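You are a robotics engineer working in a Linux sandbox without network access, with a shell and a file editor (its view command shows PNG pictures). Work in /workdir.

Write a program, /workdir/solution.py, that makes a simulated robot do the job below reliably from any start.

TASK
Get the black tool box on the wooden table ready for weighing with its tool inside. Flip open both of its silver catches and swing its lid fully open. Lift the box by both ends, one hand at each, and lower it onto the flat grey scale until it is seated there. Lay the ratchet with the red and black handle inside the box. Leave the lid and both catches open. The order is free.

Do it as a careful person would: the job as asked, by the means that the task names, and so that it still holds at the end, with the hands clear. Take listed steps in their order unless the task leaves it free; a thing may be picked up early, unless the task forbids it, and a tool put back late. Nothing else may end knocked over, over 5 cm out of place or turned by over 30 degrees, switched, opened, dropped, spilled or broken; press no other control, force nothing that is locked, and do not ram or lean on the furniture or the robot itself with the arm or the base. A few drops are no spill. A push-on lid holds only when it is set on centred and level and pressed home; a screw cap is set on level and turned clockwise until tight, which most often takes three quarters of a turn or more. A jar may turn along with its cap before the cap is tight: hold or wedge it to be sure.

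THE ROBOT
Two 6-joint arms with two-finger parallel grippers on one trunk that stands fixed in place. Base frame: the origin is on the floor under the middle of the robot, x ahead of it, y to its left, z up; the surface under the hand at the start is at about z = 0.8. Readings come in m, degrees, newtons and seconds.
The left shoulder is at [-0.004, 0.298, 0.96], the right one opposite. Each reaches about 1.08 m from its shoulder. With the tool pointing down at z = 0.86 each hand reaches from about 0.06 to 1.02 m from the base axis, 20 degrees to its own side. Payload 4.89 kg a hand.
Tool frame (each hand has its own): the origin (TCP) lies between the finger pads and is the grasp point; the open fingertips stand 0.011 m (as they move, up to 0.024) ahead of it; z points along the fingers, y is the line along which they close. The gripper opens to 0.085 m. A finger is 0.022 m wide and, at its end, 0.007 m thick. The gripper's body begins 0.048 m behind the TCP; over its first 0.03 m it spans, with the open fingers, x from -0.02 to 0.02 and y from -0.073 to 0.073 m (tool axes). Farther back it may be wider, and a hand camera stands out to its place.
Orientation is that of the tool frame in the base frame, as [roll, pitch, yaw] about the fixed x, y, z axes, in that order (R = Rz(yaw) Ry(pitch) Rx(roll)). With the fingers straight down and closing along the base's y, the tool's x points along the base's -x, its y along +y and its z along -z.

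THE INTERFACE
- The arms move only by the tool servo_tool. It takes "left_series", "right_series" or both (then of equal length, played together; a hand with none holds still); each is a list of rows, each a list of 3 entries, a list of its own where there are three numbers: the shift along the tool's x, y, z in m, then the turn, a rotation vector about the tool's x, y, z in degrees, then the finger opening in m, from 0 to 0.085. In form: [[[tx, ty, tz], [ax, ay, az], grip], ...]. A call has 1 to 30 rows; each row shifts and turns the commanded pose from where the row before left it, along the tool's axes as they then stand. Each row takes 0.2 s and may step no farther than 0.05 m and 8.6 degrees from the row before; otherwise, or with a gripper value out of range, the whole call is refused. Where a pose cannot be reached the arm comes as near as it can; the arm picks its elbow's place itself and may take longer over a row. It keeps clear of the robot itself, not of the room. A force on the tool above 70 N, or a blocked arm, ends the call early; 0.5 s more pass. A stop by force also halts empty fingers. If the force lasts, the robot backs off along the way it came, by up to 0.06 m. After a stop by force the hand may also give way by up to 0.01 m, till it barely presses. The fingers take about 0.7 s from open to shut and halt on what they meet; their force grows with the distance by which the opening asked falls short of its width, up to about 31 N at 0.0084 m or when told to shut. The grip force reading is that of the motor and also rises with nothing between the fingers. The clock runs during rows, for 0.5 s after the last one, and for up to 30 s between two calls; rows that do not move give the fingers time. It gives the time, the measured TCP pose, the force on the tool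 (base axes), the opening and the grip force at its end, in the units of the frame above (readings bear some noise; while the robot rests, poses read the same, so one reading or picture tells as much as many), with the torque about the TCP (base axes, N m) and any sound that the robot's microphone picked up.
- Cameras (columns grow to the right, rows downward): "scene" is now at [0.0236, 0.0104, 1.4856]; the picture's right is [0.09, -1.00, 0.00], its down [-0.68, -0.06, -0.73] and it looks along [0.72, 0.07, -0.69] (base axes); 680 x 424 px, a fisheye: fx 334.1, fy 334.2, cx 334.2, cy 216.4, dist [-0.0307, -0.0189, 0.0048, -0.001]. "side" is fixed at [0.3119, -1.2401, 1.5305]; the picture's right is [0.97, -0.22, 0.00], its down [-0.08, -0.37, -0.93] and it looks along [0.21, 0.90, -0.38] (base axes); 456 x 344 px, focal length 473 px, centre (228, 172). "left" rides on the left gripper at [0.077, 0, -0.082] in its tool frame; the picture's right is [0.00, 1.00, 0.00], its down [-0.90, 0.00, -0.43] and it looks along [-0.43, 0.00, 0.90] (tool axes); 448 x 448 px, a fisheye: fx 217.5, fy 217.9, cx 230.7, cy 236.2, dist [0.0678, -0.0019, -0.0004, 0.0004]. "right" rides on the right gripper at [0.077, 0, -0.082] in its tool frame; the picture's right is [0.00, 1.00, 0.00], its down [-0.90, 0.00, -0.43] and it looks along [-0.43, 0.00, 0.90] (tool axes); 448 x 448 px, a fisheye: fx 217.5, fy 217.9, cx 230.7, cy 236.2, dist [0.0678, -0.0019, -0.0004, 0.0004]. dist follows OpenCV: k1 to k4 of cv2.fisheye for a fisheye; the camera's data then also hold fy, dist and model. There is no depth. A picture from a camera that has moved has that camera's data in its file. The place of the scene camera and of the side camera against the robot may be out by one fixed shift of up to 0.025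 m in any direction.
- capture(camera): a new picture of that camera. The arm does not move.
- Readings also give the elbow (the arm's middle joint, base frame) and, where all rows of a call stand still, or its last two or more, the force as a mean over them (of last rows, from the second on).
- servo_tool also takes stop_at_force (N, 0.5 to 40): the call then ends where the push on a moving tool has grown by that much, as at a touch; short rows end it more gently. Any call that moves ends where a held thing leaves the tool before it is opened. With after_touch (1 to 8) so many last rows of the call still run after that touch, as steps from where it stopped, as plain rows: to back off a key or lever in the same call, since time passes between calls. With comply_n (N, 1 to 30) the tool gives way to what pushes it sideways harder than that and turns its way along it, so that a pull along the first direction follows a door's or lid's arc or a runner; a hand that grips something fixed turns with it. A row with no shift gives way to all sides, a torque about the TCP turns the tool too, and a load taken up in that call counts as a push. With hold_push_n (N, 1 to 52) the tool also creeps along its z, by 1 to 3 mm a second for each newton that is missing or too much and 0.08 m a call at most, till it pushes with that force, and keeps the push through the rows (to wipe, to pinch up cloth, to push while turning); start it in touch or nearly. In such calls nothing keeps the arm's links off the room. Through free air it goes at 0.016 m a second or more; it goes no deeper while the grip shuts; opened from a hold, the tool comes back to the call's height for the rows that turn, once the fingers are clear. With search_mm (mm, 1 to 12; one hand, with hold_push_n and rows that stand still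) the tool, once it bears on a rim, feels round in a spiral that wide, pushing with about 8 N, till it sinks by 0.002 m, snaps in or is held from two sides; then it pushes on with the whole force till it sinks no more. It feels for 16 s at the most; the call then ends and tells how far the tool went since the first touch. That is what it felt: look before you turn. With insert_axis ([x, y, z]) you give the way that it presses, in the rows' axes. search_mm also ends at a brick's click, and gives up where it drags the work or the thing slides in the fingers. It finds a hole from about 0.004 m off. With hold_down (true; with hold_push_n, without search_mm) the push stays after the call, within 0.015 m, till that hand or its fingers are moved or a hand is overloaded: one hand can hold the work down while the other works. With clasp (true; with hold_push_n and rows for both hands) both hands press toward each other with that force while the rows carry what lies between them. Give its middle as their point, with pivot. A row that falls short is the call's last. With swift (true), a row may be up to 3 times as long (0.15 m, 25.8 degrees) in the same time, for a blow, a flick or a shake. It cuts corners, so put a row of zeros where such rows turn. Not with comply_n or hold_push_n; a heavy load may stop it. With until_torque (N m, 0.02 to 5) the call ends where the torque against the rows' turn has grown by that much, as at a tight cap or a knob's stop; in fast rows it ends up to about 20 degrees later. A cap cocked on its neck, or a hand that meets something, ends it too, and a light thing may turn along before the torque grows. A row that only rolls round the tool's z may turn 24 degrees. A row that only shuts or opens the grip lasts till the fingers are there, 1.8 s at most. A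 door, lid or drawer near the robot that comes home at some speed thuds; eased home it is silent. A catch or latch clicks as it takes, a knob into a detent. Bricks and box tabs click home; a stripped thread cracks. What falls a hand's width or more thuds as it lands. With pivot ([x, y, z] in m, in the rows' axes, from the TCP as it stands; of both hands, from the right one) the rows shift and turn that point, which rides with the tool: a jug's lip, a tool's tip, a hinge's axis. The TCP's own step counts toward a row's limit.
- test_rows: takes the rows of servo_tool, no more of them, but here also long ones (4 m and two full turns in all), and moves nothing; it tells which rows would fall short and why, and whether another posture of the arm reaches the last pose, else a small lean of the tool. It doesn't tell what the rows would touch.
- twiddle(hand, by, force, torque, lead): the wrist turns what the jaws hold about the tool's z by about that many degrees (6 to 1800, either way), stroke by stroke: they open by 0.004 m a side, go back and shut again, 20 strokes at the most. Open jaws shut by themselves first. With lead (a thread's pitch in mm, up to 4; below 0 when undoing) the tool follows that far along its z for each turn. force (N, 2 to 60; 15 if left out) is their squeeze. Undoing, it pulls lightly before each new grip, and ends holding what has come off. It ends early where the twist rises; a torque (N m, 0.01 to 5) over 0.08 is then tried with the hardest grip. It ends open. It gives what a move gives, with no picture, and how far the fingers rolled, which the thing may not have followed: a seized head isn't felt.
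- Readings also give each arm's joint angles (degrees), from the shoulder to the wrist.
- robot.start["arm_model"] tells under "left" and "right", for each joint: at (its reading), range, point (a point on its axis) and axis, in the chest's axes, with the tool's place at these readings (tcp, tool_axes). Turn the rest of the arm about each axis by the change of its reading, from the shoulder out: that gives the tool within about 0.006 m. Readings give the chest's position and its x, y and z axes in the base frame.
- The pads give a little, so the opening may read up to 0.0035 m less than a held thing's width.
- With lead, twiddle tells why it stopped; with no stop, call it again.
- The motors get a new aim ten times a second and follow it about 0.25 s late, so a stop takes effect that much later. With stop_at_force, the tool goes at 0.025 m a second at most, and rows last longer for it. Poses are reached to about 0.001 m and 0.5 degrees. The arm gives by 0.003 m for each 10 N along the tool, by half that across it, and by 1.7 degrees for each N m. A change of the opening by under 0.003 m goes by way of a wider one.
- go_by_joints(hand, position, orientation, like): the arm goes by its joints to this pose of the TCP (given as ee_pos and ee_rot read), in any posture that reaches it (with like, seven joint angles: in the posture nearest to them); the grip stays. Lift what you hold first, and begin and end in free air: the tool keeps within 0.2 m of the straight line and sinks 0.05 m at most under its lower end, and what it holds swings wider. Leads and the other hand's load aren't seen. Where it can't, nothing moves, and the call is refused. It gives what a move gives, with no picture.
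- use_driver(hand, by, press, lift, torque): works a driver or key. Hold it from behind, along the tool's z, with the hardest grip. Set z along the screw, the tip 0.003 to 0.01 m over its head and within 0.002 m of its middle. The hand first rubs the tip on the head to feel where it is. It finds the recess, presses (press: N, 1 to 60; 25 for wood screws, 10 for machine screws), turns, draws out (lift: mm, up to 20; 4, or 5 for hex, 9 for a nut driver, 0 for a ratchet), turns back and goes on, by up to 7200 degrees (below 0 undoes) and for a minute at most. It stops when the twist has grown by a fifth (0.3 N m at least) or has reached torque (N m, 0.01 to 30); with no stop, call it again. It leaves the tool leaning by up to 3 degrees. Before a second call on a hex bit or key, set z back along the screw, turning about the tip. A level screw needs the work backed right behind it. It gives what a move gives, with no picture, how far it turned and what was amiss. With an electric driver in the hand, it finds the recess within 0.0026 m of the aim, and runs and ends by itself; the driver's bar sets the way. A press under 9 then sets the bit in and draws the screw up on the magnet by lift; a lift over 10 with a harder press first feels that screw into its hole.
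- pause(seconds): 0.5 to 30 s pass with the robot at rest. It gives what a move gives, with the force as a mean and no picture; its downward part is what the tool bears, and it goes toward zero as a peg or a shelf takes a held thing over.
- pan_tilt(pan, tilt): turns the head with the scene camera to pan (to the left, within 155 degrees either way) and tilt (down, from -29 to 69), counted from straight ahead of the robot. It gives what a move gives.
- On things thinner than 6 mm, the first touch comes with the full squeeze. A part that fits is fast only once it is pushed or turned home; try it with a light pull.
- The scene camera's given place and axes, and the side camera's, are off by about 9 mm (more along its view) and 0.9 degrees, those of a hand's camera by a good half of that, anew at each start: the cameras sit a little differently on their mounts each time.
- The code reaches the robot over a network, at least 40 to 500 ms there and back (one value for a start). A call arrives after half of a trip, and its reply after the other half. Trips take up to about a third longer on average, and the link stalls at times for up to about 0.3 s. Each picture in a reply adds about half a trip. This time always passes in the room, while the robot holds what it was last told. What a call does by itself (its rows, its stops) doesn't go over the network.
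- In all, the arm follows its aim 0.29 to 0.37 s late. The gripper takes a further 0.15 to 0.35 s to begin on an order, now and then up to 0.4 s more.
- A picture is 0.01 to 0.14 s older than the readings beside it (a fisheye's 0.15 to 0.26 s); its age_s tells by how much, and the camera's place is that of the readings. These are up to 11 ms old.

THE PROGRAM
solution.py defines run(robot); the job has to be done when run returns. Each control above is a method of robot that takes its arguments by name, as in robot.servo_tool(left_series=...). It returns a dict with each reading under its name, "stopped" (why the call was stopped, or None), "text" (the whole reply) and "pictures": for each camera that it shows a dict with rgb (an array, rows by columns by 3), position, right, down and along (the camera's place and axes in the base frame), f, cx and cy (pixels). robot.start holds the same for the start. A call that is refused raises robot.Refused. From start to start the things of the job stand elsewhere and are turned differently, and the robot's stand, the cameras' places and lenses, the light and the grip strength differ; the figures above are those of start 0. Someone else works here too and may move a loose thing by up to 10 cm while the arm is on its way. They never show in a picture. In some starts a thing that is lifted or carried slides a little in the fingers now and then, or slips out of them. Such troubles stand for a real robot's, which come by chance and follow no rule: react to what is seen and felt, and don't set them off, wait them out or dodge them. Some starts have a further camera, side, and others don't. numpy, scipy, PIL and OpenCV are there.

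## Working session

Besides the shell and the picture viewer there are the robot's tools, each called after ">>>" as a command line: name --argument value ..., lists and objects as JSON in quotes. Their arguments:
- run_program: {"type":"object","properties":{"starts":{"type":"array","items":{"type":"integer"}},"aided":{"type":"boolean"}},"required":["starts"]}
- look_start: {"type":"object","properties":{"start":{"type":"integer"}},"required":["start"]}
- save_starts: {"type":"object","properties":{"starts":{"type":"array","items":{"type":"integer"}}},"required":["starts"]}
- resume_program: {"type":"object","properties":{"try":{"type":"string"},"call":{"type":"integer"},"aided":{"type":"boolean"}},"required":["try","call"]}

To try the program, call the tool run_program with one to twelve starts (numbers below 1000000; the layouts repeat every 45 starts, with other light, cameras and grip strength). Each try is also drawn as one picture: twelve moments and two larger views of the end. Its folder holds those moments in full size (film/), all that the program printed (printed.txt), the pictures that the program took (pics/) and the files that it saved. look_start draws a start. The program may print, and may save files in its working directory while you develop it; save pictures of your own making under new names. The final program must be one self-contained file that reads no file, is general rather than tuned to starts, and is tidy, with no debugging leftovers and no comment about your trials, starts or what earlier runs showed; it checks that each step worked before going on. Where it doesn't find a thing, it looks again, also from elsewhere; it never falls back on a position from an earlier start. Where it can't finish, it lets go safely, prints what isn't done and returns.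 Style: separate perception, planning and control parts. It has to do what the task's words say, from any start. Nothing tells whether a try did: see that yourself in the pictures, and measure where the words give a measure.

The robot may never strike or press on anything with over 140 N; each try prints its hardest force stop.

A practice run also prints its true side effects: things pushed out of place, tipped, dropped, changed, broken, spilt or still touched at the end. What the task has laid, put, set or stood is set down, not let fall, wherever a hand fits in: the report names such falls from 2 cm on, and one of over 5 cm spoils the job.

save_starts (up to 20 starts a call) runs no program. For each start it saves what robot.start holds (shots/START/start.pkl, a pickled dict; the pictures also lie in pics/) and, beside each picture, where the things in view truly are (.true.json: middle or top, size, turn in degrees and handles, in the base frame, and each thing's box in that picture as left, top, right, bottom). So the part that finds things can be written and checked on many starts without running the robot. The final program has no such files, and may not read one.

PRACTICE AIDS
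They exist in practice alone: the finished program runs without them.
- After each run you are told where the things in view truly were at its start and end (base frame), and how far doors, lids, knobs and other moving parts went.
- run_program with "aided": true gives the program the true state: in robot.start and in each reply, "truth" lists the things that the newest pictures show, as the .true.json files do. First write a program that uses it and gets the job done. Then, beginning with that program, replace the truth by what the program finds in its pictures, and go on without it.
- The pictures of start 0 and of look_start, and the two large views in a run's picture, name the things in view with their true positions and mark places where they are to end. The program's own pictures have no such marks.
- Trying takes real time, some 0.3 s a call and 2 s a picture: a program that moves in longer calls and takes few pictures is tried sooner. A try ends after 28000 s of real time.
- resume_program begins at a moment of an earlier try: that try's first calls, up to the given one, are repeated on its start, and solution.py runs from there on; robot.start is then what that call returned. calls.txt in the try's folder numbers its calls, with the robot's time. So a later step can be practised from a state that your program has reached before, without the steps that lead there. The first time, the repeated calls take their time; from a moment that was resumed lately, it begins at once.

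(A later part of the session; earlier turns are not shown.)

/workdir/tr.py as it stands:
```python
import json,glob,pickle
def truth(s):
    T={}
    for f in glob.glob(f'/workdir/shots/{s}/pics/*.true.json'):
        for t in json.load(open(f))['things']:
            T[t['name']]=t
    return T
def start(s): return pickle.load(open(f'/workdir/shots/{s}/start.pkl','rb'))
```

```bash
cd /workdir; sed -n 331,700p src/p2*
```

```text
        return best

    def opening_cost(self, world):
        catches = sum(self.catch(world, side).cost for side in {1, -1} - world.open_catches)
        return catches + (self.lid(replace(world, open_catches=frozenset((1, -1)))).cost if np.isfinite(catches) else 0)

    def lay(self, world, hand, hold):
        """Where in the box this hand can lay the ratchet that it holds so."""
        beds, costs = self.beds
        down = beds @ hold
        tools = np.stack([shifted(down, (BOX_RIM + 0.035) * Z), down, raised(down, HOVER + 0.022)], 1)
        room = Room(self.surroundings(world, ["ratchet", "floor"]), other_arm=self.parked[self.other(hand)])
        return cheapest([Choice(cost, hand, tools[index], beds[index])
                         for cost, index in self.ranked(hand, world.box @ tools, costs, 0.03, room)], Choice())

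    def ratchet(self, world):
        """How to take the ratchet so that the same hold also lays it in the box."""
        ways, best = self.ratchet_ways, Choice()
        for hand in HANDS:
            room = Room(self.surroundings(world, ["ratchet", "floor"]), other_arm=self.parked[self.other(hand)])
            for cost, index in self.ranked(hand, world.ratchet @ ways.tools, ways.costs, ways.opening, room, 10):
                if cost < best.cost:
                    laying = self.lay(world, hand, ways.tools[index, 1])
                    best = cheapest([best, Choice(cost + laying.cost, hand, ways.tools[index], laying.goal)], None)
        return best

    def lookout(self, world, hand, target, earlier=()):
        """A pose from which the hand's camera looks down on the target, turned unlike earlier ones."""
        heading, tilt, roll, distance = combinations(np.arange(0, 360, 30), (5, 20, 35, 50), np.arange(0, 360, 30), (0.34, 0.42))
        turn = about(Z, heading) @ leaning(tilt, 0 * tilt, roll - heading)
        tools = pose(target - (turn @ CAMERA_PLACE) - distance[:, None] * (turn @ CAMERA_AIM), turn)
        costs = (tilt / 35) ** 2 + distance + (self.arms[hand].joints(tools)[0][:, 5] / 250) ** 2
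        for tool in earlier:
            costs += 1.5 * (1 + turn[:, :, 0] @ tool[:3, 0])
        costs[tools[:, 2, 3] < TABLE_Z + HOVER + 0.04] = np.inf
        blocks = [Block(block.frame, block.half + 0.015) for block in self.surroundings(world)]
        found = self.ranked(hand, tools[:, None], costs, FULL_OPENING, Room(blocks, other_arm=self.parked[self.other(hand)]))
        return tools[found[0][1]] if found else None

    def travel(self, hand, start, goal, opening, room):
        """Tool poses through free air, joint by joint and by way of up to two more poses."""
        arm = self.arms[hand]
        lifted = [shifted(end, rise * Z + pull * unit((arm.shoulder - end[:3, 3]) * (1, 1, 0)))
                  for end in (start, goal) for rise, pull in ((0.07, 0), (0.16, 0), (0.07, 0.1), (0.16, 0.2))]
        high = pose(lattice((0.3, 0.45, 0.6), arm.side * np.array((-0.05, 0.12, 0.29)), 1.28), DOWN)
        nodes, slack = arm.joints(np.concatenate([[start, goal], lifted, high]))
        nodes[-len(high):, 5] = nodes[:2, 5].mean()
        nodes = np.concatenate([nodes[:2], nodes[2:][slack[2:] > 0]])
        centres, radii, wanted = arm.spheres(np.stack([start, goal]), opening)
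        lowest = (centres[..., 2] - radii - 3 * wanted)[:, len(Arm.LINK_RADII):].min()
        room = replace(room, floor=min(room.floor, lowest - 0.02))
        least = min(0.0, self.ease(hand, np.stack([start, goal]), opening, room).min() - 0.2)

        def leg(first, second):
            count = int(np.abs(nodes[second] - nodes[first]).max() / 2.5) + 2
            return np.linspace(nodes[first], nodes[second], count)

        @functools.cache
        def is_free(first, second, width):
            tools = arm.tool_pose(leg(first, second))
            from_ends = np.linalg.norm(tools[:, None, :3, 3] - [start[:3, 3], goal[:3, 3]], axis=-1).min(1)
            extra = np.clip(0.3 * (from_ends - 0.02), 0, width)
            return self.ease(hand, tools, opening, room, leg(first, second), extra).min() >= least

        chains = [(0, *vias, 1) for count in range(3) for vias in itertools.permutations(range(2, len(nodes)), count)]
        chains.sort(key=lambda chain: np.linalg.norm(np.diff(nodes[list(chain)], axis=0) * JOINT_WEIGHTS, axis=1).sum())
        for width, chain in itertools.product((0.035, 0.012, 0.0), chains):
            if all(is_free(*pair, width) for pair in itertools.pairwise(chain)):
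                return thinned(arm.tool_pose(np.concatenate([leg(*pair) for pair in itertools.pairwise(chain)])))
        return None

    def box_is_clear(self, world, frames):
        """For poses of the box, whether it stays off the fence and the robot's trunk."""
        parts = [BODY, LID.placed(swung(world.lid)), catch_block(1, True), catch_block(-1, True)]
        points = apply(frames, np.concatenate([part.surface_points(0.1) for part in parts]))
        clear = points[..., 0].min(-1) > 0.08
        for block in HEAD + world.fence_blocks():
            clear &= block.distance(points).min(-1) > 0.015
        for arm in self.arms.values():
            clear &= np.linalg.norm((points - arm.shoulder)[..., :2], axis=-1).min(-1) > 0.1
        return clear

    def carry(self, world, goal):
        """How both hands take the box to the goal: pinching its end walls, or clasping it while it is shut."""
        best = Carry()
        for pair, base, slides in holds_for(world, may_slide=is_on_table(goal)):
            way = route(world.box, goal, slides)
            if base >= best.cost or not self.box_is_clear(world, way[1:]).all():
                continue
            if slides and not has_room(world, way[1:]).all():
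                continue
            frames, steps = np.concatenate([way[:1], way, way[-1:]]), [0] + [2] * len(way) + [0]
            room = Room(self.surroundings(world, ["box", "ratchet"]), world.box_blocks(), frames)
            tools = [frames @ ways.tools[:, steps] for ways in pair]
            ranks = [self.ranked(hand, own, ways.costs, ways.opening, room, 6)
                     for hand, own, ways in zip(HANDS, tools, pair)]
            for picks in itertools.product(*ranks):
                cost = base + picks[0][0] + picks[1][0]
                if cost < best.cost:
                    bulk = [self.arms[hand].spheres(own[index], ways.opening)
                            for hand, own, ways, (_, index) in zip(HANDS, tools, pair, picks)]
                    holds = {hand: ways.tools[index] for hand, ways, (_, index) in zip(HANDS, pair, picks)}
                    cost += strain((gap_between(*bulk).min() - 0.02) / 0.04)
                    best = cheapest([best, Carry(cost, holds, slides)], None)
        return best


@dataclass
class Step:
    kind: str                   # "open", "ratchet" or "carry"
    goal: np.ndarray = None     # of a carry onto the scale: in the scale's frame
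    onto_scale: bool = False


@dataclass
class Plan:
    cost: float = np.inf
    steps: list = ()


class Strategy:
    """Finds the order of the steps, and a first stop for a box that stands awkwardly.

    The box passes three phases: shut, open, and open with the ratchet in it.
    Its poses are numbered: where it stands, the stops, then the seats on the
    scale. All plans are rated by hopeful costs; the steps of the best one are
    planned in full, which corrects their costs, till a good plan holds up.
    """

    def __init__(self, planner, world, with_stops):
        self.planner, self.world = planner, world
        self.phase = 2 if world.ratchet_inside else 1 if world.lid else 0
        stops, stop_costs = self._stops() if with_stops else (np.zeros((0, 4, 4)), [])
        seat_frames, seat_costs = seats(world)
        self.frames = np.concatenate([world.box[None], stops, seat_frames])
        self.places = 1 + len(stops)
        self.seat_costs = np.concatenate([np.zeros(self.places), seat_costs])
        self.first = np.concatenate([[0.0], stop_costs])
        self.work = [self._opening_costs(), 0.3 * (np.arange(len(self.frames)) >= self.places)]
        covered = np.where(stays_off(seat_frames, RATCHET, world.ratchet, 0.02), 0.0, np.inf)
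        pinches = self._carry_costs(self._world_at(0, 2), self.frames[:self.places], seat_frames) + seat_costs
        clasps = pinches if self.phase else self._carry_costs(world, self.frames[:self.places], seat_frames) + seat_costs
        self.carries = [clasps + covered + 2.5, pinches + covered, pinches]
        self.checked = set()

    def _stops(self):
        """Poses on the table that the box may be taken to, and the hopeful costs of that."""
        world = self.world
        grid = itertools.product(np.arange(0.36, 1.0, 0.05), np.arange(-0.9, 0.5, 0.05), np.arange(0, 360, 15))
        frames = flat_pose(*np.array(list(grid)).T)
        frames = frames[has_room(world, frames)]
        costs = self._carry_costs(world, world.box[None], frames, may_slide=True)[0]
        return frames[np.isfinite(costs)], costs[np.isfinite(costs)]

    def _world_at(self, node, phase):
        world = replace(self.world, box=self.frames[node])
        if phase > 0:
            world = world.opened()
        if phase > 1:
            inside = inverse(self.world.box) @ world.ratchet if world.ratchet_inside else pose(-RATCHET_GRIP * X)
            world = replace(world, ratchet_inside=True, ratchet=world.box @ inside)
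        return world

    def _hold_costs(self, hand, ways, world, frames):
        """Half of the cost of each way to hold the box, at each of these poses."""
        tools = frames[:, None] @ ways.tools[:, 2]
        costs = ways.costs / 2 + strain(self.planner.reach_ease(hand, tools))
        nodes, picks = np.nonzero(np.isfinite(costs))
        for some in np.array_split(np.arange(len(nodes)), len(nodes) // 2000 + 1):
            room = Room(HEAD + world.fence_blocks(), [LID.placed(swung(world.lid))], frames[nodes[some]])
            ease = self.planner.ease(hand, tools[nodes[some], picks[some]], ways.opening, room)
            costs[nodes[some], picks[some]] += strain(ease)
        return costs

    def _carry_costs(self, world, starts, goals, may_slide=False):
        """Hopeful costs of taking the box from each start to each goal, judged by the two poses alone."""
        best = np.full((len(starts), len(goals)), np.inf)
        clear = self.planner.box_is_clear(world, goals)
        turns = wrapped(yaw_of(goals) - yaw_of(starts)[:, None])
        shifts = (goals - starts[:, None])[..., :3, 3] * (1, 1, 0)
        swept = clear & np.all([has_room(world, shifted(starts[:, None] @ pose(turn=about(Z, share * turns)), share * shifts))
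                                for share in (0.25, 0.5, 0.75)], 0) if may_slide else None
        for pair, base, slides in holds_for(world, may_slide):
            total = np.where(swept if slides else clear, base, np.inf) + np.zeros_like(best)
            for hand, ways in zip(HANDS, pair):
                rows, columns = (np.flatnonzero(np.isfinite(total).any(axis)) for axis in (1, 0))
                takes = self._hold_costs(hand, ways, world, starts[rows])
                usable = np.isfinite(takes).any(0)
                leaves = self._hold_costs(hand, Ways(ways.tools[usable], ways.costs[usable], ways.opening), world, goals[columns])
                total[np.ix_(rows, columns)] += (takes[:, None, usable] + leaves).min(-1, initial=np.inf)
            best = np.minimum(best, total)
        return best + (turns / 120) ** 2 + np.linalg.norm(shifts, axis=-1)

    def _reach_costs(self, ways, steps, stride=1):
        tools = self.frames[:, None, None] @ ways.tools[::stride][:, steps]
        return np.min([(ways.costs[::stride] + strain(self.planner.reach_ease(hand, tools).min(-1))).min(1)
                       for hand in HANDS], 0)

    def _opening_costs(self):
        if self.phase > 0:
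            return np.zeros(len(self.frames))
        costs = np.min([self._reach_costs(ways, [2, -3], 7) for ways, _ in self.planner.lid_ways[::2]], 0)
        for side in {1, -1} - self.world.open_catches:
            costs += self._reach_costs(self.planner.catch_ways[side], [-2])
        costs[0] = 0.0
        return costs

    def _cheapest_plan(self):
        """Its cost and its steps as (phase, pose, goal); only a carry has a goal."""
        totals, count = np.full((3, *self.carries[0].shape), np.inf), self.places
        for phase in range(self.phase, 3):
            before = self.first + sum(costs[:count] for costs in self.work[self.phase:phase])
            totals[phase] = before[:, None] + self.carries[phase] + sum(costs[count:] for costs in self.work[phase:])
        phase, place, seat = np.unravel_index(totals.argmin(), totals.shape)
        return totals.min(), ([(self.phase, 0, place)] * bool(place)
                              + [(earlier, place, None) for earlier in range(self.phase, phase)]
                              + [(phase, place, count + seat)]
                              + [(later, count + seat, None) for later in range(phase, 2)])

    def _near(self, node):
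        offsets = inverse(self.frames[node]) @ self.frames
        return (np.linalg.norm(offsets[:, :2, 3], axis=1) < 0.08) & (np.abs(yaw_of(offsets)) < 16)

    def _check(self, phase, node, goal):
        """Plans one step in full, and corrects its cost and that of the steps like it."""
        planner, world, count = self.planner, self._world_at(node, phase), self.places
        if goal is None:
            costs, entry, similar = self.work[phase], node, self._near(node)
            cost = planner.ratchet(world).cost if phase else planner.opening_cost(world)
        else:
            cost = planner.carry(world, self.frames[goal]).cost + self.seat_costs[goal]
            if goal < count:
                costs, entry, similar = self.first, goal, self._near(goal)[:count]
            else:
                costs, entry = self.carries[phase], (node, goal - count)
                similar = self._near(node)[:count, None] & self._near(goal)[count:]
        rise = max(cost - costs[entry], 0.0)
        costs[similar] += min(rise, 1.0) / 2
        costs[entry] += rise - min(rise, 1.0) / 2
        self.checked.add((phase, node, goal))
        return np.isfinite(cost)

    def _step(self, phase, goal):
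        if goal is None:
            return Step("ratchet" if phase else "open")
        if goal >= self.places:
            return Step("carry", inverse(self.world.scale) @ self.frames[goal], True)
        return Step("carry", self.frames[goal])

    def search(self):
        """The best plan that holds up; one without steps if there is none."""
        for _ in range(400):
            cost, plan = self._cheapest_plan()
            unchecked = [entry for entry in reversed(plan) if entry not in self.checked]
            if not np.isfinite(cost):
                break
            if not unchecked:
                return Plan(cost, [self._step(phase, goal) for phase, _, goal in plan])
            all(self._check(*entry) for entry in unchecked)
        return Plan()


def steps_in_place(planner, world):
    """What can be done with the box standing where it is, and whether that is all but the carry."""
    steps = [] if world.lid else [Step("open")]
    if steps and not np.isfinite(planner.opening_cost(world)):
        return [], False
    if world.ratchet_inside:
        return steps, True
    reached = planner.ratchet(world.opened()).hand is not None
    return steps + [Step("ratchet")] * reached, reached


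def plan_steps(planner, world):
    """The steps that finish the job, or else those that can be done at least.

    Where the direct way is poor, a stop on the table is tried: first for the shut box, then for the open one.
    """
    in_place, complete = steps_in_place(planner, world)
    if complete and world.on_scale:
        return in_place
    plan = Strategy(planner, world, with_stops=False).search()
    if plan.cost > 5.6:
        plan = cheapest([plan, Strategy(planner, world, with_stops=True).search()], None)
    if plan.cost > 7 and in_place and not world.lid:
        rest = Strategy(planner, world.opened(), with_stops=True).search()
        plan = cheapest([plan, Plan(planner.opening_cost(world) + rest.cost, [Step("open"), *rest.steps])], None)
    return list(plan.steps) or in_place


def balance_of(world):
    """x of the centre of mass of the open box and what lies in it."""
    if not world.ratchet_inside:
        return OPEN_BALANCE
    ratchet = apply(inverse(world.box) @ world.ratchet, RATCHET_GRIP * X)
    return OPEN_BALANCE + RATCHET_SHARE * (ratchet[0] - OPEN_BALANCE)
```

```bash
cd /workdir; cat src/p3*
```

```text
# =============================================================================
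# Control
# =============================================================================

class Hands:
    """Moves the arms along given poses and reads what they feel."""

    def __init__(self, robot, arms):
        self.robot, self.arms, self.reading = robot, arms, robot.start
        self.aims = {hand: self.tool(hand) for hand in HANDS}
        self.openings = {hand: min(self.width(hand), FULL_OPENING) for hand in HANDS}
        self.unloaded = {hand: np.zeros(6) for hand in HANDS}

    def tool(self, hand):
        return tool_of(self.reading, hand)

    def width(self, hand):
        return self.reading[hand + "_width"]

    def wrench(self, hand):
        """Force and torque on the tool, counted from the last taring."""
        force = self.reading.get(hand + "_mean force", self.reading[hand + "_contact_force"])
        return np.concatenate([force, self.reading[hand + "_wrist_torque"]]) - self.unloaded[hand]

    def load(self, hand):
        return -self.wrench(hand)[2]

    def spheres(self, hand):
        return self.arms[hand].spheres(self.tool(hand), min(self.width(hand), FULL_OPENING))

    def bulk(self):
        """Centres and radii of spheres that fill both arms."""
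        return [np.concatenate(column) for column in zip(*(self.spheres(hand)[:2] for hand in HANDS))]

    def _row(self, hand, start, end):
        step = inverse(start) @ end
        turn = Rotation.from_matrix(step[:3, :3]).as_rotvec(degrees=True)
        return [step[:3, 3].tolist(), turn.tolist(), float(self.openings[hand])]

    def move(self, paths, step=ROW_LENGTH, turn=ROW_TURN, rest=0, touch=None):
        """Plays the hands' waypoints together; gives why the move stopped short, if it did.

        With touch (N), the move ends where the tool meets that much force.
        """
        paths = {hand: [self.aims[hand], *path] for hand, path in paths.items()}
        poses = {hand: path[:1] for hand, path in paths.items()}
        for legs in zip(*(itertools.pairwise(path) for path in paths.values())):
            count = max(steps_between(*leg, step, turn) for leg in legs)
            for hand, leg in zip(paths, legs):
                poses[hand].extend(between(*leg, np.arange(1, count + 1) / count))
        poses = {hand: own + own[-1:] * rest for hand, own in poses.items()}
        rows = {hand: [self._row(hand, *leg) for leg in itertools.pairwise(own)] for hand, own in poses.items()}
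        options = {} if touch is None else {"stop_at_force": touch}
        total = len(next(iter(rows.values())))
        for chunk in np.array_split(np.arange(total), -(-total // 30)):
            series = {hand + "_series": own[chunk[0]:chunk[-1] + 1] for hand, own in rows.items()}
            self.reading = self.robot.servo_tool(**series, **options)
            if self.reading["stopped"]:
                self.aims.update({hand: self.tool(hand) for hand in paths})
                return self.reading["stopped"]
            self.aims.update({hand: own[chunk[-1] + 1] for hand, own in poses.items()})
        return None

    def go(self, paths, **how):
        """A move that is to run to its end."""
        stopped = self.move(paths, **how)
        if stopped:
            raise Setback(f"a move was stopped: {stopped}")

    def approach(self, paths):
        """A slow move close to things, which is to touch nothing."""
        self.go(paths, step=0.02, rest=3, touch=7)
        self.tare(*paths)

    def grip(self, opening, *hands):
        self.openings.update(dict.fromkeys(hands, opening))
        self.move({hand: [] for hand in hands}, rest=1)

    def tare(self, *hands):
        """For hands at rest in free air: takes their poses and forces as the new zero."""
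        for hand in hands:
            self.unloaded[hand] = self.unloaded[hand] + self.wrench(hand)
            self.aims[hand] = self.tool(hand)

    def turn_head(self, target):
        pan = np.degrees(np.arctan2(target[1], target[0]))
        tilt = np.degrees(np.arctan2(1.49 - target[2], np.hypot(*target[:2])))
        self.reading = self.robot.pan_tilt(pan=float(pan), tilt=float(np.clip(tilt, 20, 62)))


class Skills:
    """The contact moves of one hand. Each starts and ends hovering, and raises Setback if it fails."""

    def __init__(self, hands):
        self.hands = hands

    def flip_catch(self, hand, tools):
        hands = self.hands
        hover, start, *arc, pressed, above = tools
        hands.approach({hand: [hover, start]})
        hands.go({hand: [start, *arc]}, step=0.005, touch=7)
        met = hands.move({hand: [pressed, shifted(pressed, -0.014 * Z)]}, step=0.002, touch=3.5)
        short = hands.tool(hand)[2, 3] - pressed[2, 3]
        hands.go({hand: [shifted(hands.aims[hand], above[:3, 3] - pressed[:3, 3])]}, step=0.025)
        if not met or abs(short) > 0.011:
            raise Setback("the catch's stop was not felt")

    def open_lid(self, hand, tools):
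        hands = self.hands
        hover, before, hold, *arc, after, above = tools
        hands.approach({hand: [hover, before, hold]})
        hands.go({hand: [hold]})
        hands.grip(0.0, hand)
        if not 0.005 < hands.width(hand) < 0.016:
            raise Setback("the lid's bar is not between the fingers")
        hands.go({hand: between(hold, arc[0], [0.4])}, step=0.004, rest=4)
        if hands.load(hand) > 8.5:
            hands.go({hand: [hold]}, step=0.004)
            raise Stuck("the lid does not lift")
        hands.go({hand: arc}, step=0.015, turn=4.0, rest=2)
        held = hands.width(hand) > 0.005
        hands.grip(BAR_OPENING, hand)
        hands.go({hand: [after, above]}, step=0.01, rest=2)
        if not held:
            raise Setback("the lid's bar left the fingers")

    def pick(self, hand, hold):
        hands = self.hands
        hands.approach({hand: [hold]})
        hands.grip(0.0, hand)
        hands.go({hand: [shifted(hold, 0.015 * Z)]}, step=0.005, rest=4)
        if not self.holds_ratchet(hand):
            raise Setback("the ratchet was not taken up")
        hands.go({hand: [shifted(hold, 0.05 * Z)]}, step=0.012)

    def holds_ratchet(self, hand):
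        return 0.004 < self.hands.width(hand) < 0.03 and self.hands.load(hand) > 1.0

    def lay(self, hand, tools):
        hands = self.hands
        hover, down, above = tools
        hands.go({hand: [hover]}, step=0.02)
        for _ in range(3):
            hands.move({hand: [shifted(down, 0.006 * Z), shifted(down, -0.008 * Z)]}, step=0.005, touch=4)
            if hands.tool(hand)[2, 3] < down[2, 3] + 0.008:
                break
        else:
            raise Setback("the ratchet met something above the box's floor")
        hands.grip(0.032, hand)
        hands.go({hand: [shifted(hands.aims[hand], 0.04 * Z), above]}, step=0.02, rest=3)


class Porter:
    """Holds the box with both hands: pinching its end walls, or clasping it while it is shut."""

    CLASP_FORCE = 36.0

    def __init__(self, hands, box, holds, pinch):
        self.hands, self.box, self.holds, self.pinch = hands, box, holds, pinch
        self.aims = {hand: tools[-1] for hand, tools in holds.items()}
        self.inward = {hand: -outward_of(aim) for hand, aim in self.aims.items()}

    def _goals(self):
        return {hand: [self.box @ aim] for hand, aim in self.aims.items()}

    def _pushes(self):
        return {hand: -self.hands.wrench(hand)[:3] @ self.box[:3, :3] @ self.inward[hand] for hand in HANDS}

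    def _advance(self, distances):
        self.aims = {hand: shifted(aim, distances[hand] * self.inward[hand]) for hand, aim in self.aims.items()}

    def _correct_clasp(self):
        self._advance({hand: np.clip((self.CLASP_FORCE - push) / 3000, -0.002, 0.005)
                       for hand, push in self._pushes().items()})

    def take(self):
        hands = self.hands
        hands.approach({hand: self.box @ tools[:2] for hand, tools in self.holds.items()})
        if self.pinch:
            hands.go(self._goals())
            hands.grip(0.0, *HANDS)
            if not all(0.002 < hands.width(hand) < 0.022 for hand in HANDS):
                raise Setback("an end wall is not between the fingers")
            return
        self._advance(dict.fromkeys(HANDS, CLASP_GAP + 0.002))
        for _ in range(8):
            hands.go(self._goals(), step=0.004, rest=4)
            if min(self._pushes().values()) > self.CLASP_FORCE - 5:
                return
            self._correct_clasp()
        raise Setback("the box gives no hold to the clasp")

    def shift(self, box, step=0.012):
        """Moves the box to this pose; tells whether the move ran to its end."""
        start, self.box = self.box, box
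        way = between(start, box, np.linspace(0, 1, steps_between(start, box, 1.0, 4.0) + 1)[1:])
        stopped = self.hands.move({hand: way @ aim for hand, aim in self.aims.items()}, step=step, turn=4.0, rest=4)
        if not self.pinch:
            self._correct_clasp()
        return not stopped

    def bears(self):
        loads = [self.hands.load(hand) for hand in HANDS]
        return min(loads) > 0.2 * BOX_WEIGHT and sum(loads) > 0.82 * BOX_WEIGHT

    def clasps(self):
        """Whether both hands press on the box, and nothing but the table's friction against it."""
        resistance = sum(self.hands.wrench(hand)[:2] for hand in HANDS)
        return min(self._pushes().values()) > 0.3 * self.CLASP_FORCE and np.linalg.norm(resistance) < 1.4 * BOX_WEIGHT

    def lower(self):
        """Lowers each hand till its end of the box bears on something; gives the ends' heights."""
        hands = self.hands
        for _ in range(25):
            drops = {hand: np.clip((hands.load(hand) - 0.5) / 3000, 0, 0.004) for hand in HANDS}
            if max(drops.values()) < 0.0005:
                break
            hands.move({hand: [shifted(hands.aims[hand], -drop * Z)] for hand, drop in drops.items()}, rest=3)
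        return np.array([hands.tool(hand)[2, 3] - aim[2, 3] for hand, aim in self.aims.items()])

    def leave(self):
        hands = self.hands
        if self.pinch:
            hands.grip(WALL_OPENING, *HANDS)
        boxes = {hand: hands.aims[hand] @ inverse(self.aims[hand]) for hand in HANDS}
        hands.move({hand: [boxes[hand] @ self.holds[hand][1]] for hand in HANDS}, step=0.005)
        hands.go({hand: [boxes[hand] @ self.holds[hand][0]] for hand in HANDS}, step=0.02, rest=3)


def outward_of(hold):
    """The normal of the face that a hold in the box frame lies at."""
    axis = np.argmax(np.abs(hold[:2, 3]) / BOX_HALF)
    return np.sign(hold[axis, 3]) * np.eye(3)[axis]
```

```bash
cd /workdir; cat src/p4*; cat dev.py
```

```text
# =============================================================================
# The job
# =============================================================================

class Job:
    """Looks, plans and works step by step, and starts afresh after each setback."""

    SETBACKS = 12

    def __init__(self, robot):
        arms = {hand: Arm(hand, robot.start) for hand in HANDS}
        self.world = World()
        self.hands = Hands(robot, arms)
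        self.skills = Skills(self.hands)
        self.eyes = Eyes(robot, self.world)
        self.planner = Planner(arms)
        self.first_pictures = robot.start["pictures"]
        self.knows_front = False
        self.has_laid = False

    # ---- moving through free air

    def travel(self, hand, goal, opening, load=None):
        hands, world = self.hands, self.world
        room = Room(self.planner.surroundings(world, () if load is None else ["ratchet"]),
                    other_arm=hands.spheres(self.planner.other(hand)), load=load,
                    floor=TABLE_Z + (0.18 if load is None else 0.02))
        path = self.planner.travel(hand, hands.aims[hand], goal, max(opening, hands.openings[hand]), room)
        if path is None:
            raise Setback(f"the {hand} arm has no free way")
        if load is not None:
            return hands.go({hand: path[1:]}, step=0.025, turn=5.0, rest=4)
        hands.openings[hand] = opening
        hands.go({hand: path[1:]}, rest=4)
        hands.tare(hand)

    def park(self, *hands):
        away = [hand for hand in hands if apart(self.hands.tool(hand), self.planner.parks[hand])[0] > 0.02]
        self.bring({hand: self.planner.parks[hand] for hand in away}, FULL_OPENING)

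    def bring(self, goals, opening):
        """Takes the hands to their goals one after the other, in whichever order is free."""
        waiting = list(goals)
        if len(waiting) == 2:
            try:
                self.travel(waiting[0], goals[waiting[0]], opening)
                waiting.pop(0)
            except Setback:
                waiting.reverse()
        for hand in waiting:
            self.travel(hand, goals[hand], opening)

    def reach(self, choice, frame, opening):
        """Parks the other hand and brings the chosen one to where its way begins."""
        if choice.hand is None:
            raise Setback("the next step is out of reach")
        self.park(self.planner.other(choice.hand))
        self.travel(choice.hand, frame @ choice.tools[0], opening)

    # ---- looking

    def views(self, *cameras):
        return self.eyes.views(cameras, self.hands.bulk())

    def turn_head(self, target):
        self.hands.turn_head(target)
        self.eyes.head_turned()

    def views_of(self, target, hand, count=1):
        """Views of a place from the hand, each from another side."""
        views, poses = [], []
        self.park(self.planner.other(hand))
        for _ in range(count):
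            tool = self.planner.lookout(self.world, hand, target, poses)
            if tool is None:
                break
            self.travel(hand, tool, FULL_OPENING)
            poses.append(tool)
            views += self.views(hand)
        return views

    def find_table_and_box(self):
        views = self.eyes.views(CAMERAS, self.hands.bulk(), self.first_pictures) if self.first_pictures else []
        self.first_pictures = None
        for heading in (0, -45, 45, None):
            if views and (self.world.table is not None or self.eyes.search_table(views)) and self.eyes.search_box(views):
                return
            if heading is not None:
                self.park(*HANDS)
                self.turn_head(apply(flat_pose(0.0, 0.0, heading), 0.8 * X))
                views = self.views(*CAMERAS)
        raise Setback("the tool box is not to be seen")

    def study_box(self):
        """Close views that calibrate the hands' cameras and show which side is the front."""
        views = []
        for hand in HANDS:
            fresh = self.views_of(apply(self.world.box, BOX_TOP * Z), hand, 2)
            if fresh and not self.eyes.follow_box(fresh):
                raise Setback("the tool box is not where it was")
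            views += fresh
        self.knows_front = self.eyes.tell_front(views)
        if not self.knows_front:
            raise Setback("the box's front cannot be told from its back")
        return views

    def survey(self):
        """Finds all things anew."""
        world, eyes = self.world, self.eyes
        if world.box is None:
            self.find_table_and_box()
        close = [] if self.knows_front else self.study_box()
        self.park(*HANDS)
        self.turn_head(world.box[:3, 3] * (0.8, 0.8, 1))
        views = self.views(*CAMERAS)
        if not (eyes.search_box(views) if not close else eyes.follow_box(views)):
            self.find_table_and_box()
        views += close
        spots = [world.box[:3, 3], *apply(world.table, patch((0.3, 0.22), (2, 2)))]
        while not (eyes.search_scale(views) and eyes.search_ratchet(views)):
            if not spots:
                raise Setback("the scale or the ratchet is not to be seen")
            spot = spots.pop(0)
            views += self.views_of(spot, HANDS[int(spot[1] < 0)])
        eyes.chart_bare_wood(views)
        world.on_scale = world.on_scale and self.is_seated()

    def is_seated(self):
        return np.linalg.norm((self.world.box - self.world.scale)[:2, 3]) < 0.036

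    def glance(self, *cameras):
        """Refines the box's pose; it has to be about where the step was planned for."""
        before, views = self.world.box, self.views(*cameras)
        if not self.eyes.follow_box(views) or self.has_moved(before, self.world.box):
            raise Setback("the tool box has been moved")
        return views

    @staticmethod
    def has_moved(before, after):
        distance, turn = apart(before, after)
        return distance > 0.015 or turn > 6

    # ---- the steps

    def open_box(self):
        world = self.world
        for side in sorted({1, -1} - world.open_catches):
            choice = self.planner.catch(world, side)
            self.reach(choice, world.box, 0.0)
            self.glance(choice.hand)
            self.skills.flip_catch(choice.hand, world.box @ choice.tools)
            world.open_catches |= {side}
        choice = self.planner.lid(world)
        self.reach(choice, world.box, BAR_OPENING)
        self.glance(choice.hand)
        self.eyes.box_touched()
        self.skills.open_lid(choice.hand, world.box @ choice.tools)
        world.lid = LID_OPEN
        self.glance(choice.hand, "scene")

    def aim_at_ratchet(self, hand):
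        before, views = self.world.ratchet, self.views(hand)
        if not self.eyes.search_ratchet(views, before):
            raise Setback("the ratchet is not where it was")
        return not self.has_moved(before, self.world.ratchet)

    def put_ratchet_in(self):
        world, hands = self.world, self.hands
        for _ in range(3):
            choice = self.planner.ratchet(world)
            self.reach(choice, world.ratchet, RATCHET_OPENING)
            hand, hold = choice.hand, choice.tools[1]
            if self.aim_at_ratchet(hand):
                hands.go({hand: [shifted(world.ratchet @ hold, 0.05 * Z)]}, step=0.02, rest=3, touch=7)
                if self.aim_at_ratchet(hand):
                    break
                hands.go({hand: [shifted(hands.aims[hand], 0.1 * Z)]})
        else:
            raise Setback("the ratchet does not stay in its place")
        self.skills.pick(hand, world.ratchet @ hold)
        laying = self.planner.lay(world, hand, hold)
        self.travel(hand, world.box @ laying.tools[0], 0.0, ratchet_spheres(hold))
        if not self.skills.holds_ratchet(hand):
            raise Setback("the ratchet has left the fingers")
        self.glance(hand, "scene")
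        self.skills.lay(hand, world.box @ laying.tools)
        world.ratchet, world.ratchet_inside, self.has_laid = world.box @ laying.goal, True, True
        if not (self.eyes.search_ratchet(self.views(hand), world.ratchet) and world.ratchet_inside):
            raise Setback("the ratchet is not to be seen in the box")

    def scale_has_moved(self, views, box):
        before = self.world.scale
        return not self.eyes.search_scale(views, box) or self.has_moved(before, self.world.scale)

    def carry(self, step):
        world, pinch = self.world, bool(self.world.lid)

        def goal():
            return world.scale @ step.goal if step.onto_scale else step.goal

        plan = self.planner.carry(world, goal())
        if plan.holds is None:
            raise Setback("the carry is out of reach")
        self.bring({hand: world.box @ plan.holds[hand][0] for hand in HANDS}, WALL_OPENING if pinch else FULL_OPENING)
        if self.scale_has_moved(self.glance(*CAMERAS), world.box):
            raise Setback("the scale has been moved")
        self.eyes.box_touched()
        porter = Porter(self.hands, world.box, plan.holds, pinch)
        porter.take()
        way = route(world.box, goal(), plan.slides)
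        trouble = self.slide(porter, way) if plan.slides else self.bear(porter, way, step.onto_scale)
        heights = porter.lower() - TABLE_Z
        over_scale = not stays_off(porter.box, SCALE, world.scale, 0.0)
        self.eyes.box_carried(raised(porter.box, TABLE_Z + over_scale * SCALE_TOP))
        porter.leave()
        world.on_scale = step.onto_scale and not trouble and heights.min() > 0.3 * SCALE_TOP
        if trouble or world.on_scale != step.onto_scale:
            raise Setback(trouble or "the box has not come to rest on the scale")
        self.glance(*CAMERAS)

    @staticmethod
    def slide(porter, way):
        """Slides the held box along its way; gives what went wrong, if anything."""
        for station in way[1:]:
            if not (porter.shift(station, 0.008) and porter.clasps()):
                return "the box does not slide freely"
        return None

    def bear(self, porter, way, watch_scale):
        """Takes the held box along its way to just above the goal; gives what went wrong, if anything."""
        stations = [shifted(way[0], 0.02 * Z), *way[1:-1], shifted(way[-1], 0.012 * Z)]
        for index, station in enumerate(stations):
            level = 1 < index < len(stations) - 1
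            borne = porter.shift(station, 0.012 if level else 0.005) and porter.bears()
            if not borne and index < len(stations) - 1:
                return "the box is not borne by both hands"
            if watch_scale and level and self.scale_has_moved(self.views("scene"), station):
                for earlier in stations[index - 1:0:-1]:
                    porter.shift(earlier)
                return "the scale has been moved"
        return None

    # ---- the whole

    def let_go(self):
        """Opens the fingers a little and draws both hands up out of the way."""
        hands = self.hands
        for hand in HANDS:
            if self.skills.holds_ratchet(hand) and hands.load(hand) < 4:
                hands.move({hand: [raised(hands.aims[hand], TABLE_Z + 0.02)]}, step=0.005, touch=4)
            if 0.002 < hands.width(hand) < BAR_OPENING - 0.002:
                hands.grip(BAR_OPENING + 0.005, hand)
        for hand in HANDS:
            if hands.tool(hand)[2, 3] < TABLE_Z + HOVER:
                self.planner.mishaps.append((hand, hands.tool(hand)))
                hands.move({hand: [raised(hands.aims[hand], TABLE_Z + HOVER + 0.022)]}, step=0.02, rest=2, touch=12)

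    def undone(self):
        world = self.world
        parts = {"both catches open": len(world.open_catches) == 2, "the lid open": world.lid > 0,
                 "the ratchet in the box": world.ratchet_inside, "the box on the scale": world.on_scale}
        return [part for part, done in parts.items() if not done]

    def work(self):
        """Does what is left to do; tells whether there was a way to do it."""
        if self.world.ratchet_inside and not self.has_laid and self.planner.ratchet(self.world).hand:
            self.put_ratchet_in()
        steps = plan_steps(self.planner, self.world)
        for step in steps:
            if step.kind == "open":
                self.open_box()
            elif step.kind == "ratchet":
                self.put_ratchet_in()
            else:
                self.carry(step)
        return bool(steps)

    def run(self):
        for _ in range(self.SETBACKS):
            try:
                self.survey()
                if not self.undone():
                    print("The open box stands on the scale with the ratchet in it.")
                    return
                if not self.work():
                    print("No safe way to go on was found within the arms' reach.")
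                    break
            except Setback as setback:
                print(f"Setback: {setback}.")
                if isinstance(setback, Stuck):
                    self.world.open_catches = frozenset()
                self.let_go()
        print("Not done: " + ", ".join(self.undone() or ["the last check"]) + ".")


def run(robot):
    Job(robot).run()


# ---- development trace (not part of the final program)
import time as _time
np.set_printoptions(precision=3, suppress=True, linewidth=220)
_T = {}
_LOG = open("trace.txt", "w")
def _say(*a):
    print(*a, file=_LOG, flush=True)
class _Spy:
    def __init__(s, robot):
        s.r = robot; s.start = robot.start; s.Refused = robot.Refused; s.n = 0; s.note(robot.start); s.clock = 0
    def note(s, r):
        for t in r.get("truth", []) or []: _T[t["name"]] = t
    def __getattr__(s, name):
        def call(**k):
            r = getattr(s.r, name)(**k); s.n += 1; s.note(r); s.clock = r.get("clock", s.clock)
            if name == "servo_tool":
                known = ('mean force', 'clock', '_ee_', 'contact_force', 'wrist_torque', '_width', 'gripper_force', 'joint angles', '_elbow', 'joints allow', 'chest', 'head pan', 'stops so far')
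                extra = [l[:110] for l in r['text'].split('\n') if l and not any(q in l for q in known)]
                hs = [h for h in HANDS if h + "_series" in k]
                _say('  #%d t%.0f n%d' % (s.n, r['clock'], len(k[hs[0] + '_series'])), *["%s %s F%s M%s w%.4f" % (h[0], np.array(r[h + '_ee_pos']), np.array(r.get(h + '_mean force', r[h + '_contact_force'])).round(1), np.array(r[h + '_wrist_torque']), r[h + '_width']) for h in hs], extra or '')
                for l in extra:
                    if 'leant' in l or 'thud' in l or 'blocked' in l: print('!! #%d' % s.n, l)
            elif name == "capture": _say('  #%d pic %s' % (s.n, k['camera']))
            return r
        return call
def _err(frame, name):
    if frame is None: return 'None'
    t = _T.get(name)
    own = '(%.4f %.4f %.1f)' % (*frame[:2, 3], yaw_of(frame))
    if not t or 'yaw' not in t: return own
    return own + ' err(%.1f %.1f %.1f)' % (*(1000 * (frame[:2, 3] - t['centre'][:2])), wrapped(yaw_of(frame) - t['yaw']))
def _wrap(cls, name, show=None):
    f = getattr(cls, name)
    def g(self, *a, **k):
        if show is None: _say('%s.%s' % (cls.__name__, name), *[x for x in a if isinstance(x, str)])
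        r = f(self, *a, **k)
        if show is not None: _say('%s.%s ->' % (cls.__name__, name), show(self, r, a))
        return r
    setattr(cls, name, g)
for _n in ('flip_catch', 'open_lid', 'pick', 'lay'): _wrap(Skills, _n)
for _n in ('take', 'leave'): _wrap(Porter, _n)
_wrap(Porter, 'lower', lambda s, r, a: str(r - TABLE_Z))
for _n in ('survey', 'open_box', 'put_ratchet_in', 'carry', 'let_go'): _wrap(Job, _n)
for _n in ('search_box', 'follow_box', 'tell_front'): _wrap(Eyes, _n, lambda s, r, a: '%s lid %.0f %s sp%.1f' % (r, s.world.lid, _err(s.world.box, 'tool box'), 1000 * s.tracker.box_spread()))
_wrap(Eyes, 'search_scale', lambda s, r, a: '%s %s' % (r, _err(s.world.scale, 'parts scale')))
_wrap(Eyes, 'search_ratchet', lambda s, r, a: '%s in=%s %s' % (r, s.world.ratchet_inside, _err(s.world.ratchet, 'ratchet')))
_wrap(Tracker, 'update', lambda s, r, a: '%d %.2f' % r)
_hc = handle_evidence
def handle_evidence(*a):
    r = _hc(*a); _say('   handle %.2f' % r); return r
import pickle as _pickle
_VIEWS = open('views.pkl', 'wb'); _ev = Eyes.views
def _views(self, cameras, bulk, pictures=None):
    woods = dict(self.woods); out = _ev(self, cameras, bulk, pictures)
    _pickle.dump(dict(n=self.robot.n, cams=[(v.camera, v.stated) for v in out], bulk=bulk, woods=woods, state=self.tracker.state, cov=self.tracker.covariance, world={k: v for k, v in vars(self.world).items() if k != 'bare'}, truth=dict(_T)), _VIEWS); _VIEWS.flush()
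    return out
Eyes.views = _views
_ps = plan_steps
def plan_steps(planner, world):
    t = _time.time(); steps = _ps(planner, world)
    txt = 'plan: ' + ' '.join(s.kind if s.goal is None else 'carry%s(%.2f,%.2f,%.0f)' % ('S' * int(s.onto_scale), *s.goal[:2, 3], yaw_of(s.goal)) for s in steps) + ' %.0fs' % (_time.time() - t)
    print(txt); _say(txt); return steps
_init = Setback.__init__
def _noted(self, *a): _say('SETBACK', *a); _init(self, *a)
Setback.__init__ = _noted
def run(robot):
    spy = _Spy(robot); job = Job(spy)
    try: job.run()
    finally: print('calls', spy.n, 'clock', spy.clock); _say('mounts', job.eyes.tracker.state[6:] * np.tile([1000] * 3 + [1] * 3, 3))
```

```bash
cd /workdir; for s in 8 41 44 37; do echo "=== $s"; cat runs/013_start$s/printed.txt | cut -c1-200; done; cat t8.py; cat t3.py; cat lib.py
```

```text
=== 8
plan: carry(0.81,-0.05,30) open ratchet carryS(-0.00,-0.00,38) 3s
Setback: the carry is out of reach.
plan: carry(0.81,-0.10,30) carryS(-0.00,-0.00,45) 1s
The open box stands on the scale with the ratchet in it.
calls 155 clock 424.5
=== 41
plan: carryS(-0.00,0.02,105) open ratchet 18s
Setback: the tool box has been moved.
plan: open ratchet 0s
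The open box stands on the scale with the ratchet in it.
calls 109 clock 282.2
=== 44
plan: carry(0.81,0.15,165) carryS(-0.01,0.01,-53) open ratchet 4s
Setback: the tool box has been moved.
plan: carryS(-0.01,0.01,-60) open ratchet 1s
!! #105 heard: thud
Setback: a move was stopped: stopped in row 13 (right hand): the held thing left the tool; the commanded pose is now the measured one.
plan: ratchet 0s
The open box stands on the scale with the ratchet in it.
calls 133 clock 333.0
=== 37
plan: carry(0.71,-0.15,75) open ratchet carryS(-0.00,0.02,-83) 10s
Setback: the ratchet is not where it was.
plan: ratchet carryS(-0.00,0.02,-75) 0s
The open box stands on the scale with the ratchet in it.
calls 134 clock 332.3
from lib import *
rows=[]
for d in sorted(glob.glob('runs/01[23]_start*')):
    f=open(d+'/views.pkl','rb'); recs=[]
    while True:
        try: recs.append(pickle.load(f))
        except EOFError: break
    tr=open(d+'/trace.txt').read().split('\n')
    import re
    last=None
    for l in tr:
        m=re.match(r'  #(\d+) pic (\w+)',l)
        if m: last=int(m.group(1))
        m=re.match(r'Eyes.search_ratchet -> True in=(\w+) \((\S+) (\S+) (\S+)\) err\((\S+) (\S+) (\S+)\)',l)
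        if m:
            rec=[r for r in recs if r['n']==last][-1]
            x,y,yaw,ex,ey,_=map(float,m.groups()[1:]); ax=np.array([np.cos(np.radians(yaw)),np.sin(np.radians(yaw))]); lat=np.array([-ax[1],ax[0]])
            if len(rec['cams'])==1:
                eye=rec['cams'][0][1][:3,3]; p=np.array([x,y])-0.04*ax; h=eye[2]-0.816
                rows.append((d[5:],m.group(1),h,(eye[:2]-p)@ax/h,(eye[:2]-p)@lat/h,np.array([ex,ey])@ax,np.array([ex,ey])@lat))
rows.sort(key=lambda r:r[3])
for r in rows: print('%-12s %-5s h %.2f slope %5.2f %5.2f  err along %5.1f lat %5.1f'%r)
from lib import *
r=start(0); P=Planner({h:Arm(h,r) for h in HANDS})
_s=Strategy.search; log=[]
def search(self):
    p=_s(self); log.append('%.1f(n%d c%d)'%(p.cost,len(self.frames),len(self.checked))); return p
Strategy.search=search
for s in (list(map(int,sys.argv[1:])) or range(45)):
    t0=time.time(); w=true_world(s); w.bare=fake_bare(w); log.clear()
    steps=plan_steps(P,w)
    print('%2d %.2f %5.2f %4.0f'%(s,*w.box[:2,3],yaw_of(w.box)),describe(P,w,steps),*log,'%.0fs'%(time.time()-t0),flush=True)
import glob,sys,time,pickle,json
exec(''.join(open(f).read() for f in sorted(glob.glob('/workdir/src/p*.py'))))
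from tr import truth,start
np.set_printoptions(precision=4,suppress=True,linewidth=200)
def bulk_of(r,arms):
    cs=[];rs=[]
    for h in HANDS:
        c,ra,_=arms[h].spheres(tool_of(r,h),min(r[h+'_width'],0.085)); cs.append(c); rs.append(ra)
    return np.concatenate(cs),np.concatenate(rs)
def tframe(T,n):
    t=T[n]; return flat_pose(t['centre'][0],t['centre'][1],t['yaw'])
def err(a,b,mod=360):
    if a is None: return '      None      '
    d=a[:2,3]-b[:2,3]; return '%5.1f %5.1f %5.1f'%(d[0]*1000,d[1]*1000,(yaw_of(a)-yaw_of(b)+mod/2)%mod-mod/2)
def show_classes(v):
    c=v.classes; im=c[...,WOOD,None]*[60,140,200]+c[...,GREY,None]*[200,200,200]+c[...,DARK,None]*[120,0,0]+c[...,RED,None]*[0,0,255]+c[...,YELLOW,None]*[0,255,255]
    im=im*v.open[...,None]+(1-v.open[...,None])*(0.5*v.rgb[...,::-1]+[0,60,0])
    return np.clip(im,0,255).astype(np.uint8)
def tile(ims,cols):
    h=max(i.shape[0] for i in ims); ims=[np.pad(i,((0,h-i.shape[0]),(0,0),(0,0))) for i in ims]
    rows=[np.hstack(ims[i:i+cols]) for i in range(0,len(ims),cols)]; w=max(r.shape[1] for r in rows)
    return np.vstack([np.pad(r,((0,0),(0,w-r.shape[1]),(0,0))) for r in rows])
def true_world(s):
    T=truth(s); t=pickle.load(open('/workdir/tables.pkl','rb'))[s]
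    t=flat_pose(round(t[0,3]/0.05)*0.05,round(t[1,3]/0.05)*0.05,round(yaw_of(t)/90)*90)
    return World(t,tframe(T,'tool box'),tframe(T,'parts scale'),tframe(T,'ratchet'))
def ls(t):
    z=t[:3,2]; return '%3.0f,%3.0f'%(np.degrees(np.arctan2(z[0],-z[2])),np.degrees(np.arcsin(z[1])))
def cs(c,k=1): return '%s %4.1f %s'%(c.hand[0],c.cost,ls(c.tools[k])) if c.hand else '      --      '
def carry_s(c,w): return '%4.1f L%s R%s turn %4.0f'%(c.cost,ls(c.holds['left'][1]),ls(c.holds['right'][1]),wrapped(yaw_of(c.route[-1])-yaw_of(w.box))) if c.holds else '             --                 '
def why(P,hand,tools,opening,room,top=3,label=None):
    """tools (V,K,4,4): print binding constraint of best ways"""
    arm=P.arms[hand]; ang,sl=arm.joints(tools); re=sl/0.02; e=P.ease(hand,tools,opening,room); tot=np.minimum(re,e).min(1)
    for v in np.argsort(-tot)[:top]:
        k=np.minimum(re,e)[v].argmin(); msg='reach %.1f@%d ease %.1f@%d'%(re[v].min(),re[v].argmin(),e[v].min(),e[v].argmin())
        k=e[v].argmin(); c,ra,wa=arm.spheres(tools[v,k],opening); best=(9,)
        for i,b in enumerate(room.blocks):
            g=(b.distance(c)-ra-wa)/(2*wa); g[:3]=9; best=min(best,(g.min(),'blk%d'%i,int(g.argmin())))
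        for i,b in enumerate(room.riding):
            fr=room.frames if room.frames.ndim==2 else room.frames[k]
            g=(b.placed(fr).distance(c)-ra-wa)/(2*wa); g[:3]=9; best=min(best,(g.min(),'ride%d'%i,int(g.argmin())))
        g=(c[:,2]-0.8-ra-wa)/(2*wa); g[:3]=9; best=min(best,(g.min(),'floor',int(g.argmin())))
        print('   ',hand,v,label[v] if label is not None else '',msg,'%.1f %s sph%d'%best,ang[v,re[v].argmin()].round())
def fake_bare(w):
    def bare(p):
        loc=apply(inverse(w.table),p)
        return on_table(w.table,p,0.0)&~((loc[...,0]>0.33)&(loc[...,1]>-0.42))|(slab((0.11,0.21),(-1,1)).placed(w.box).distance(p)<0)
    return bare
def describe(P,w,steps):
    out=[]
    for st in steps:
        if st.kind=='open':
            c=[P.catch(w,1),P.catch(w,-1)]; w=replace(w,open_catches=frozenset((1,-1))); l=P.lid(w); w=replace(w,lid=LID_OPEN)
            bar=apply(l.tools[-3],(0,0,0.007))-HINGE; ang=np.degrees(np.arctan2(bar[2],-bar[0]))-5
            out.append('open[%.1f %.1f %.1f@%.0f]'%(c[0].cost,c[1].cost,l.cost,ang))
        elif st.kind=='ratchet':
            c=P.ratchet(w); out.append('rat[%.1f]'%c.cost); w=replace(w,ratchet_inside=True,ratchet=w.box@c.goal)
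        else:
            st=replace(st,goal=w.scale@st.goal) if st.onto_scale else st
            c=P.carry(w,st.goal); 
            kind='pinch' if w.lid else 'SLIDE' if c.slides else 'clasp'
            out.append('%s[%.1f %s→%s%.2f,%.2f,%.0f]'%(kind,c.cost,('L%s R%s'%(ls(c.holds['left'][1]),ls(c.holds['right'][1]))).replace(' ','') if c.holds else '','S ' if st.onto_scale else '',*st.goal[:2,3],yaw_of(st.goal)))
            w=replace(w,ratchet=st.goal@inverse(w.box)@w.ratchet if w.ratchet_inside else w.ratchet,box=st.goal)
    return ' '.join(out)
MOUNT=pose((0.077,0,-0.082),np.column_stack([(0,1,0),unit((-0.9,0,-0.43)),unit((-0.43,0,0.9))]))
def view_of(path,opening=0.048,wood=USUAL_WOOD,bulk=None):
    p=json.load(open(path+'.json')); p['rgb']=cv2.imread(path+'.png')[:,:,::-1].copy(); cam=path.split('_')[-1]
    if bulk is None:
        if cam in HANDS:
            eye=pose(p['position'],np.column_stack([p['right'],p['down'],p['along']])); tool=eye@inverse(MOUNT); h=hand_spheres(opening); bulk=(apply(tool,h[:,:3]),h[:,3])
        else: bulk=(np.zeros((1,3)),np.array([0.01]))
    return View(cam,p,bulk,wood)
def ortho(v,frame,z,xr,yr,res=0.0005,cls=False):
    xs,ys=np.arange(*xr,res),np.arange(*yr,res)[::-1]
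    pts=apply(frame,lattice(xs,ys,z)).reshape(len(ys),len(xs),3)
    im=show_classes(v).astype(np.float32) if cls else v.rgb[...,::-1].copy()
    return np.clip(v.sample(im,v.pixels(pts)),0,255).astype(np.uint8)
def top_view(w,title='',boxes=(),px=230):
    im=np.full((int(1.9*px),int(1.85*px),3),255,np.uint8)
    def P(p): p=np.asarray(p); return np.stack([(0.7-p[...,1])*px,(1.7-p[...,0])*px],-1).astype(np.int32)
    def rect(fr,xs,ys,col,fill=False):
        pts=P(apply(fr,np.array([(xs[0],ys[0],0),(xs[1],ys[0],0),(xs[1],ys[1],0),(xs[0],ys[1],0)])))
        cv2.fillPoly(im,[pts],col) if fill else cv2.polylines(im,[pts],True,col,1)
    rect(w.table,(-.65,.65),(-.45,.45),(170,215,240),True); rect(w.table,(-3,3),(.583,.62),(0,200,255),True)
    for x in POSTS: rect(w.table,(x-.05,x+.05),(.56,.62),(0,120,200),True)
    rect(w.scale,(-.085,.085),(-.11,.11),(170,170,170),True); cv2.circle(im,tuple(map(int,P(apply(w.scale,TARE)))),2,(0,0,0),-1)
    rect(w.box,(-.1,.1),(-.2,.2),(40,40,40),True); rect(w.box,(-.135,-.1),(-.05,.05),(0,160,0),True)
    for b in boxes: rect(b,(-.1,.1),(-.2,.2),(255,0,0)); rect(b,(-.135,-.1),(-.05,.05),(0,160,0))
    rect(w.ratchet,(-.1,0),(-.015,.015),(0,0,220),True); rect(w.ratchet,(0,.1),(-.008,.008),(120,120,120),True)
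    for y,col in ((.42,(255,0,0)),(-.42,(0,0,255))):
        c=tuple(map(int,P((0.06,y)))); cv2.circle(im,c,12,col,-1); cv2.circle(im,c,int(0.9*px),col,1); cv2.circle(im,c,int(1.09*px),col,1)
    cv2.putText(im,title,(5,22),0,0.8,(0,0,0),2); return im
```

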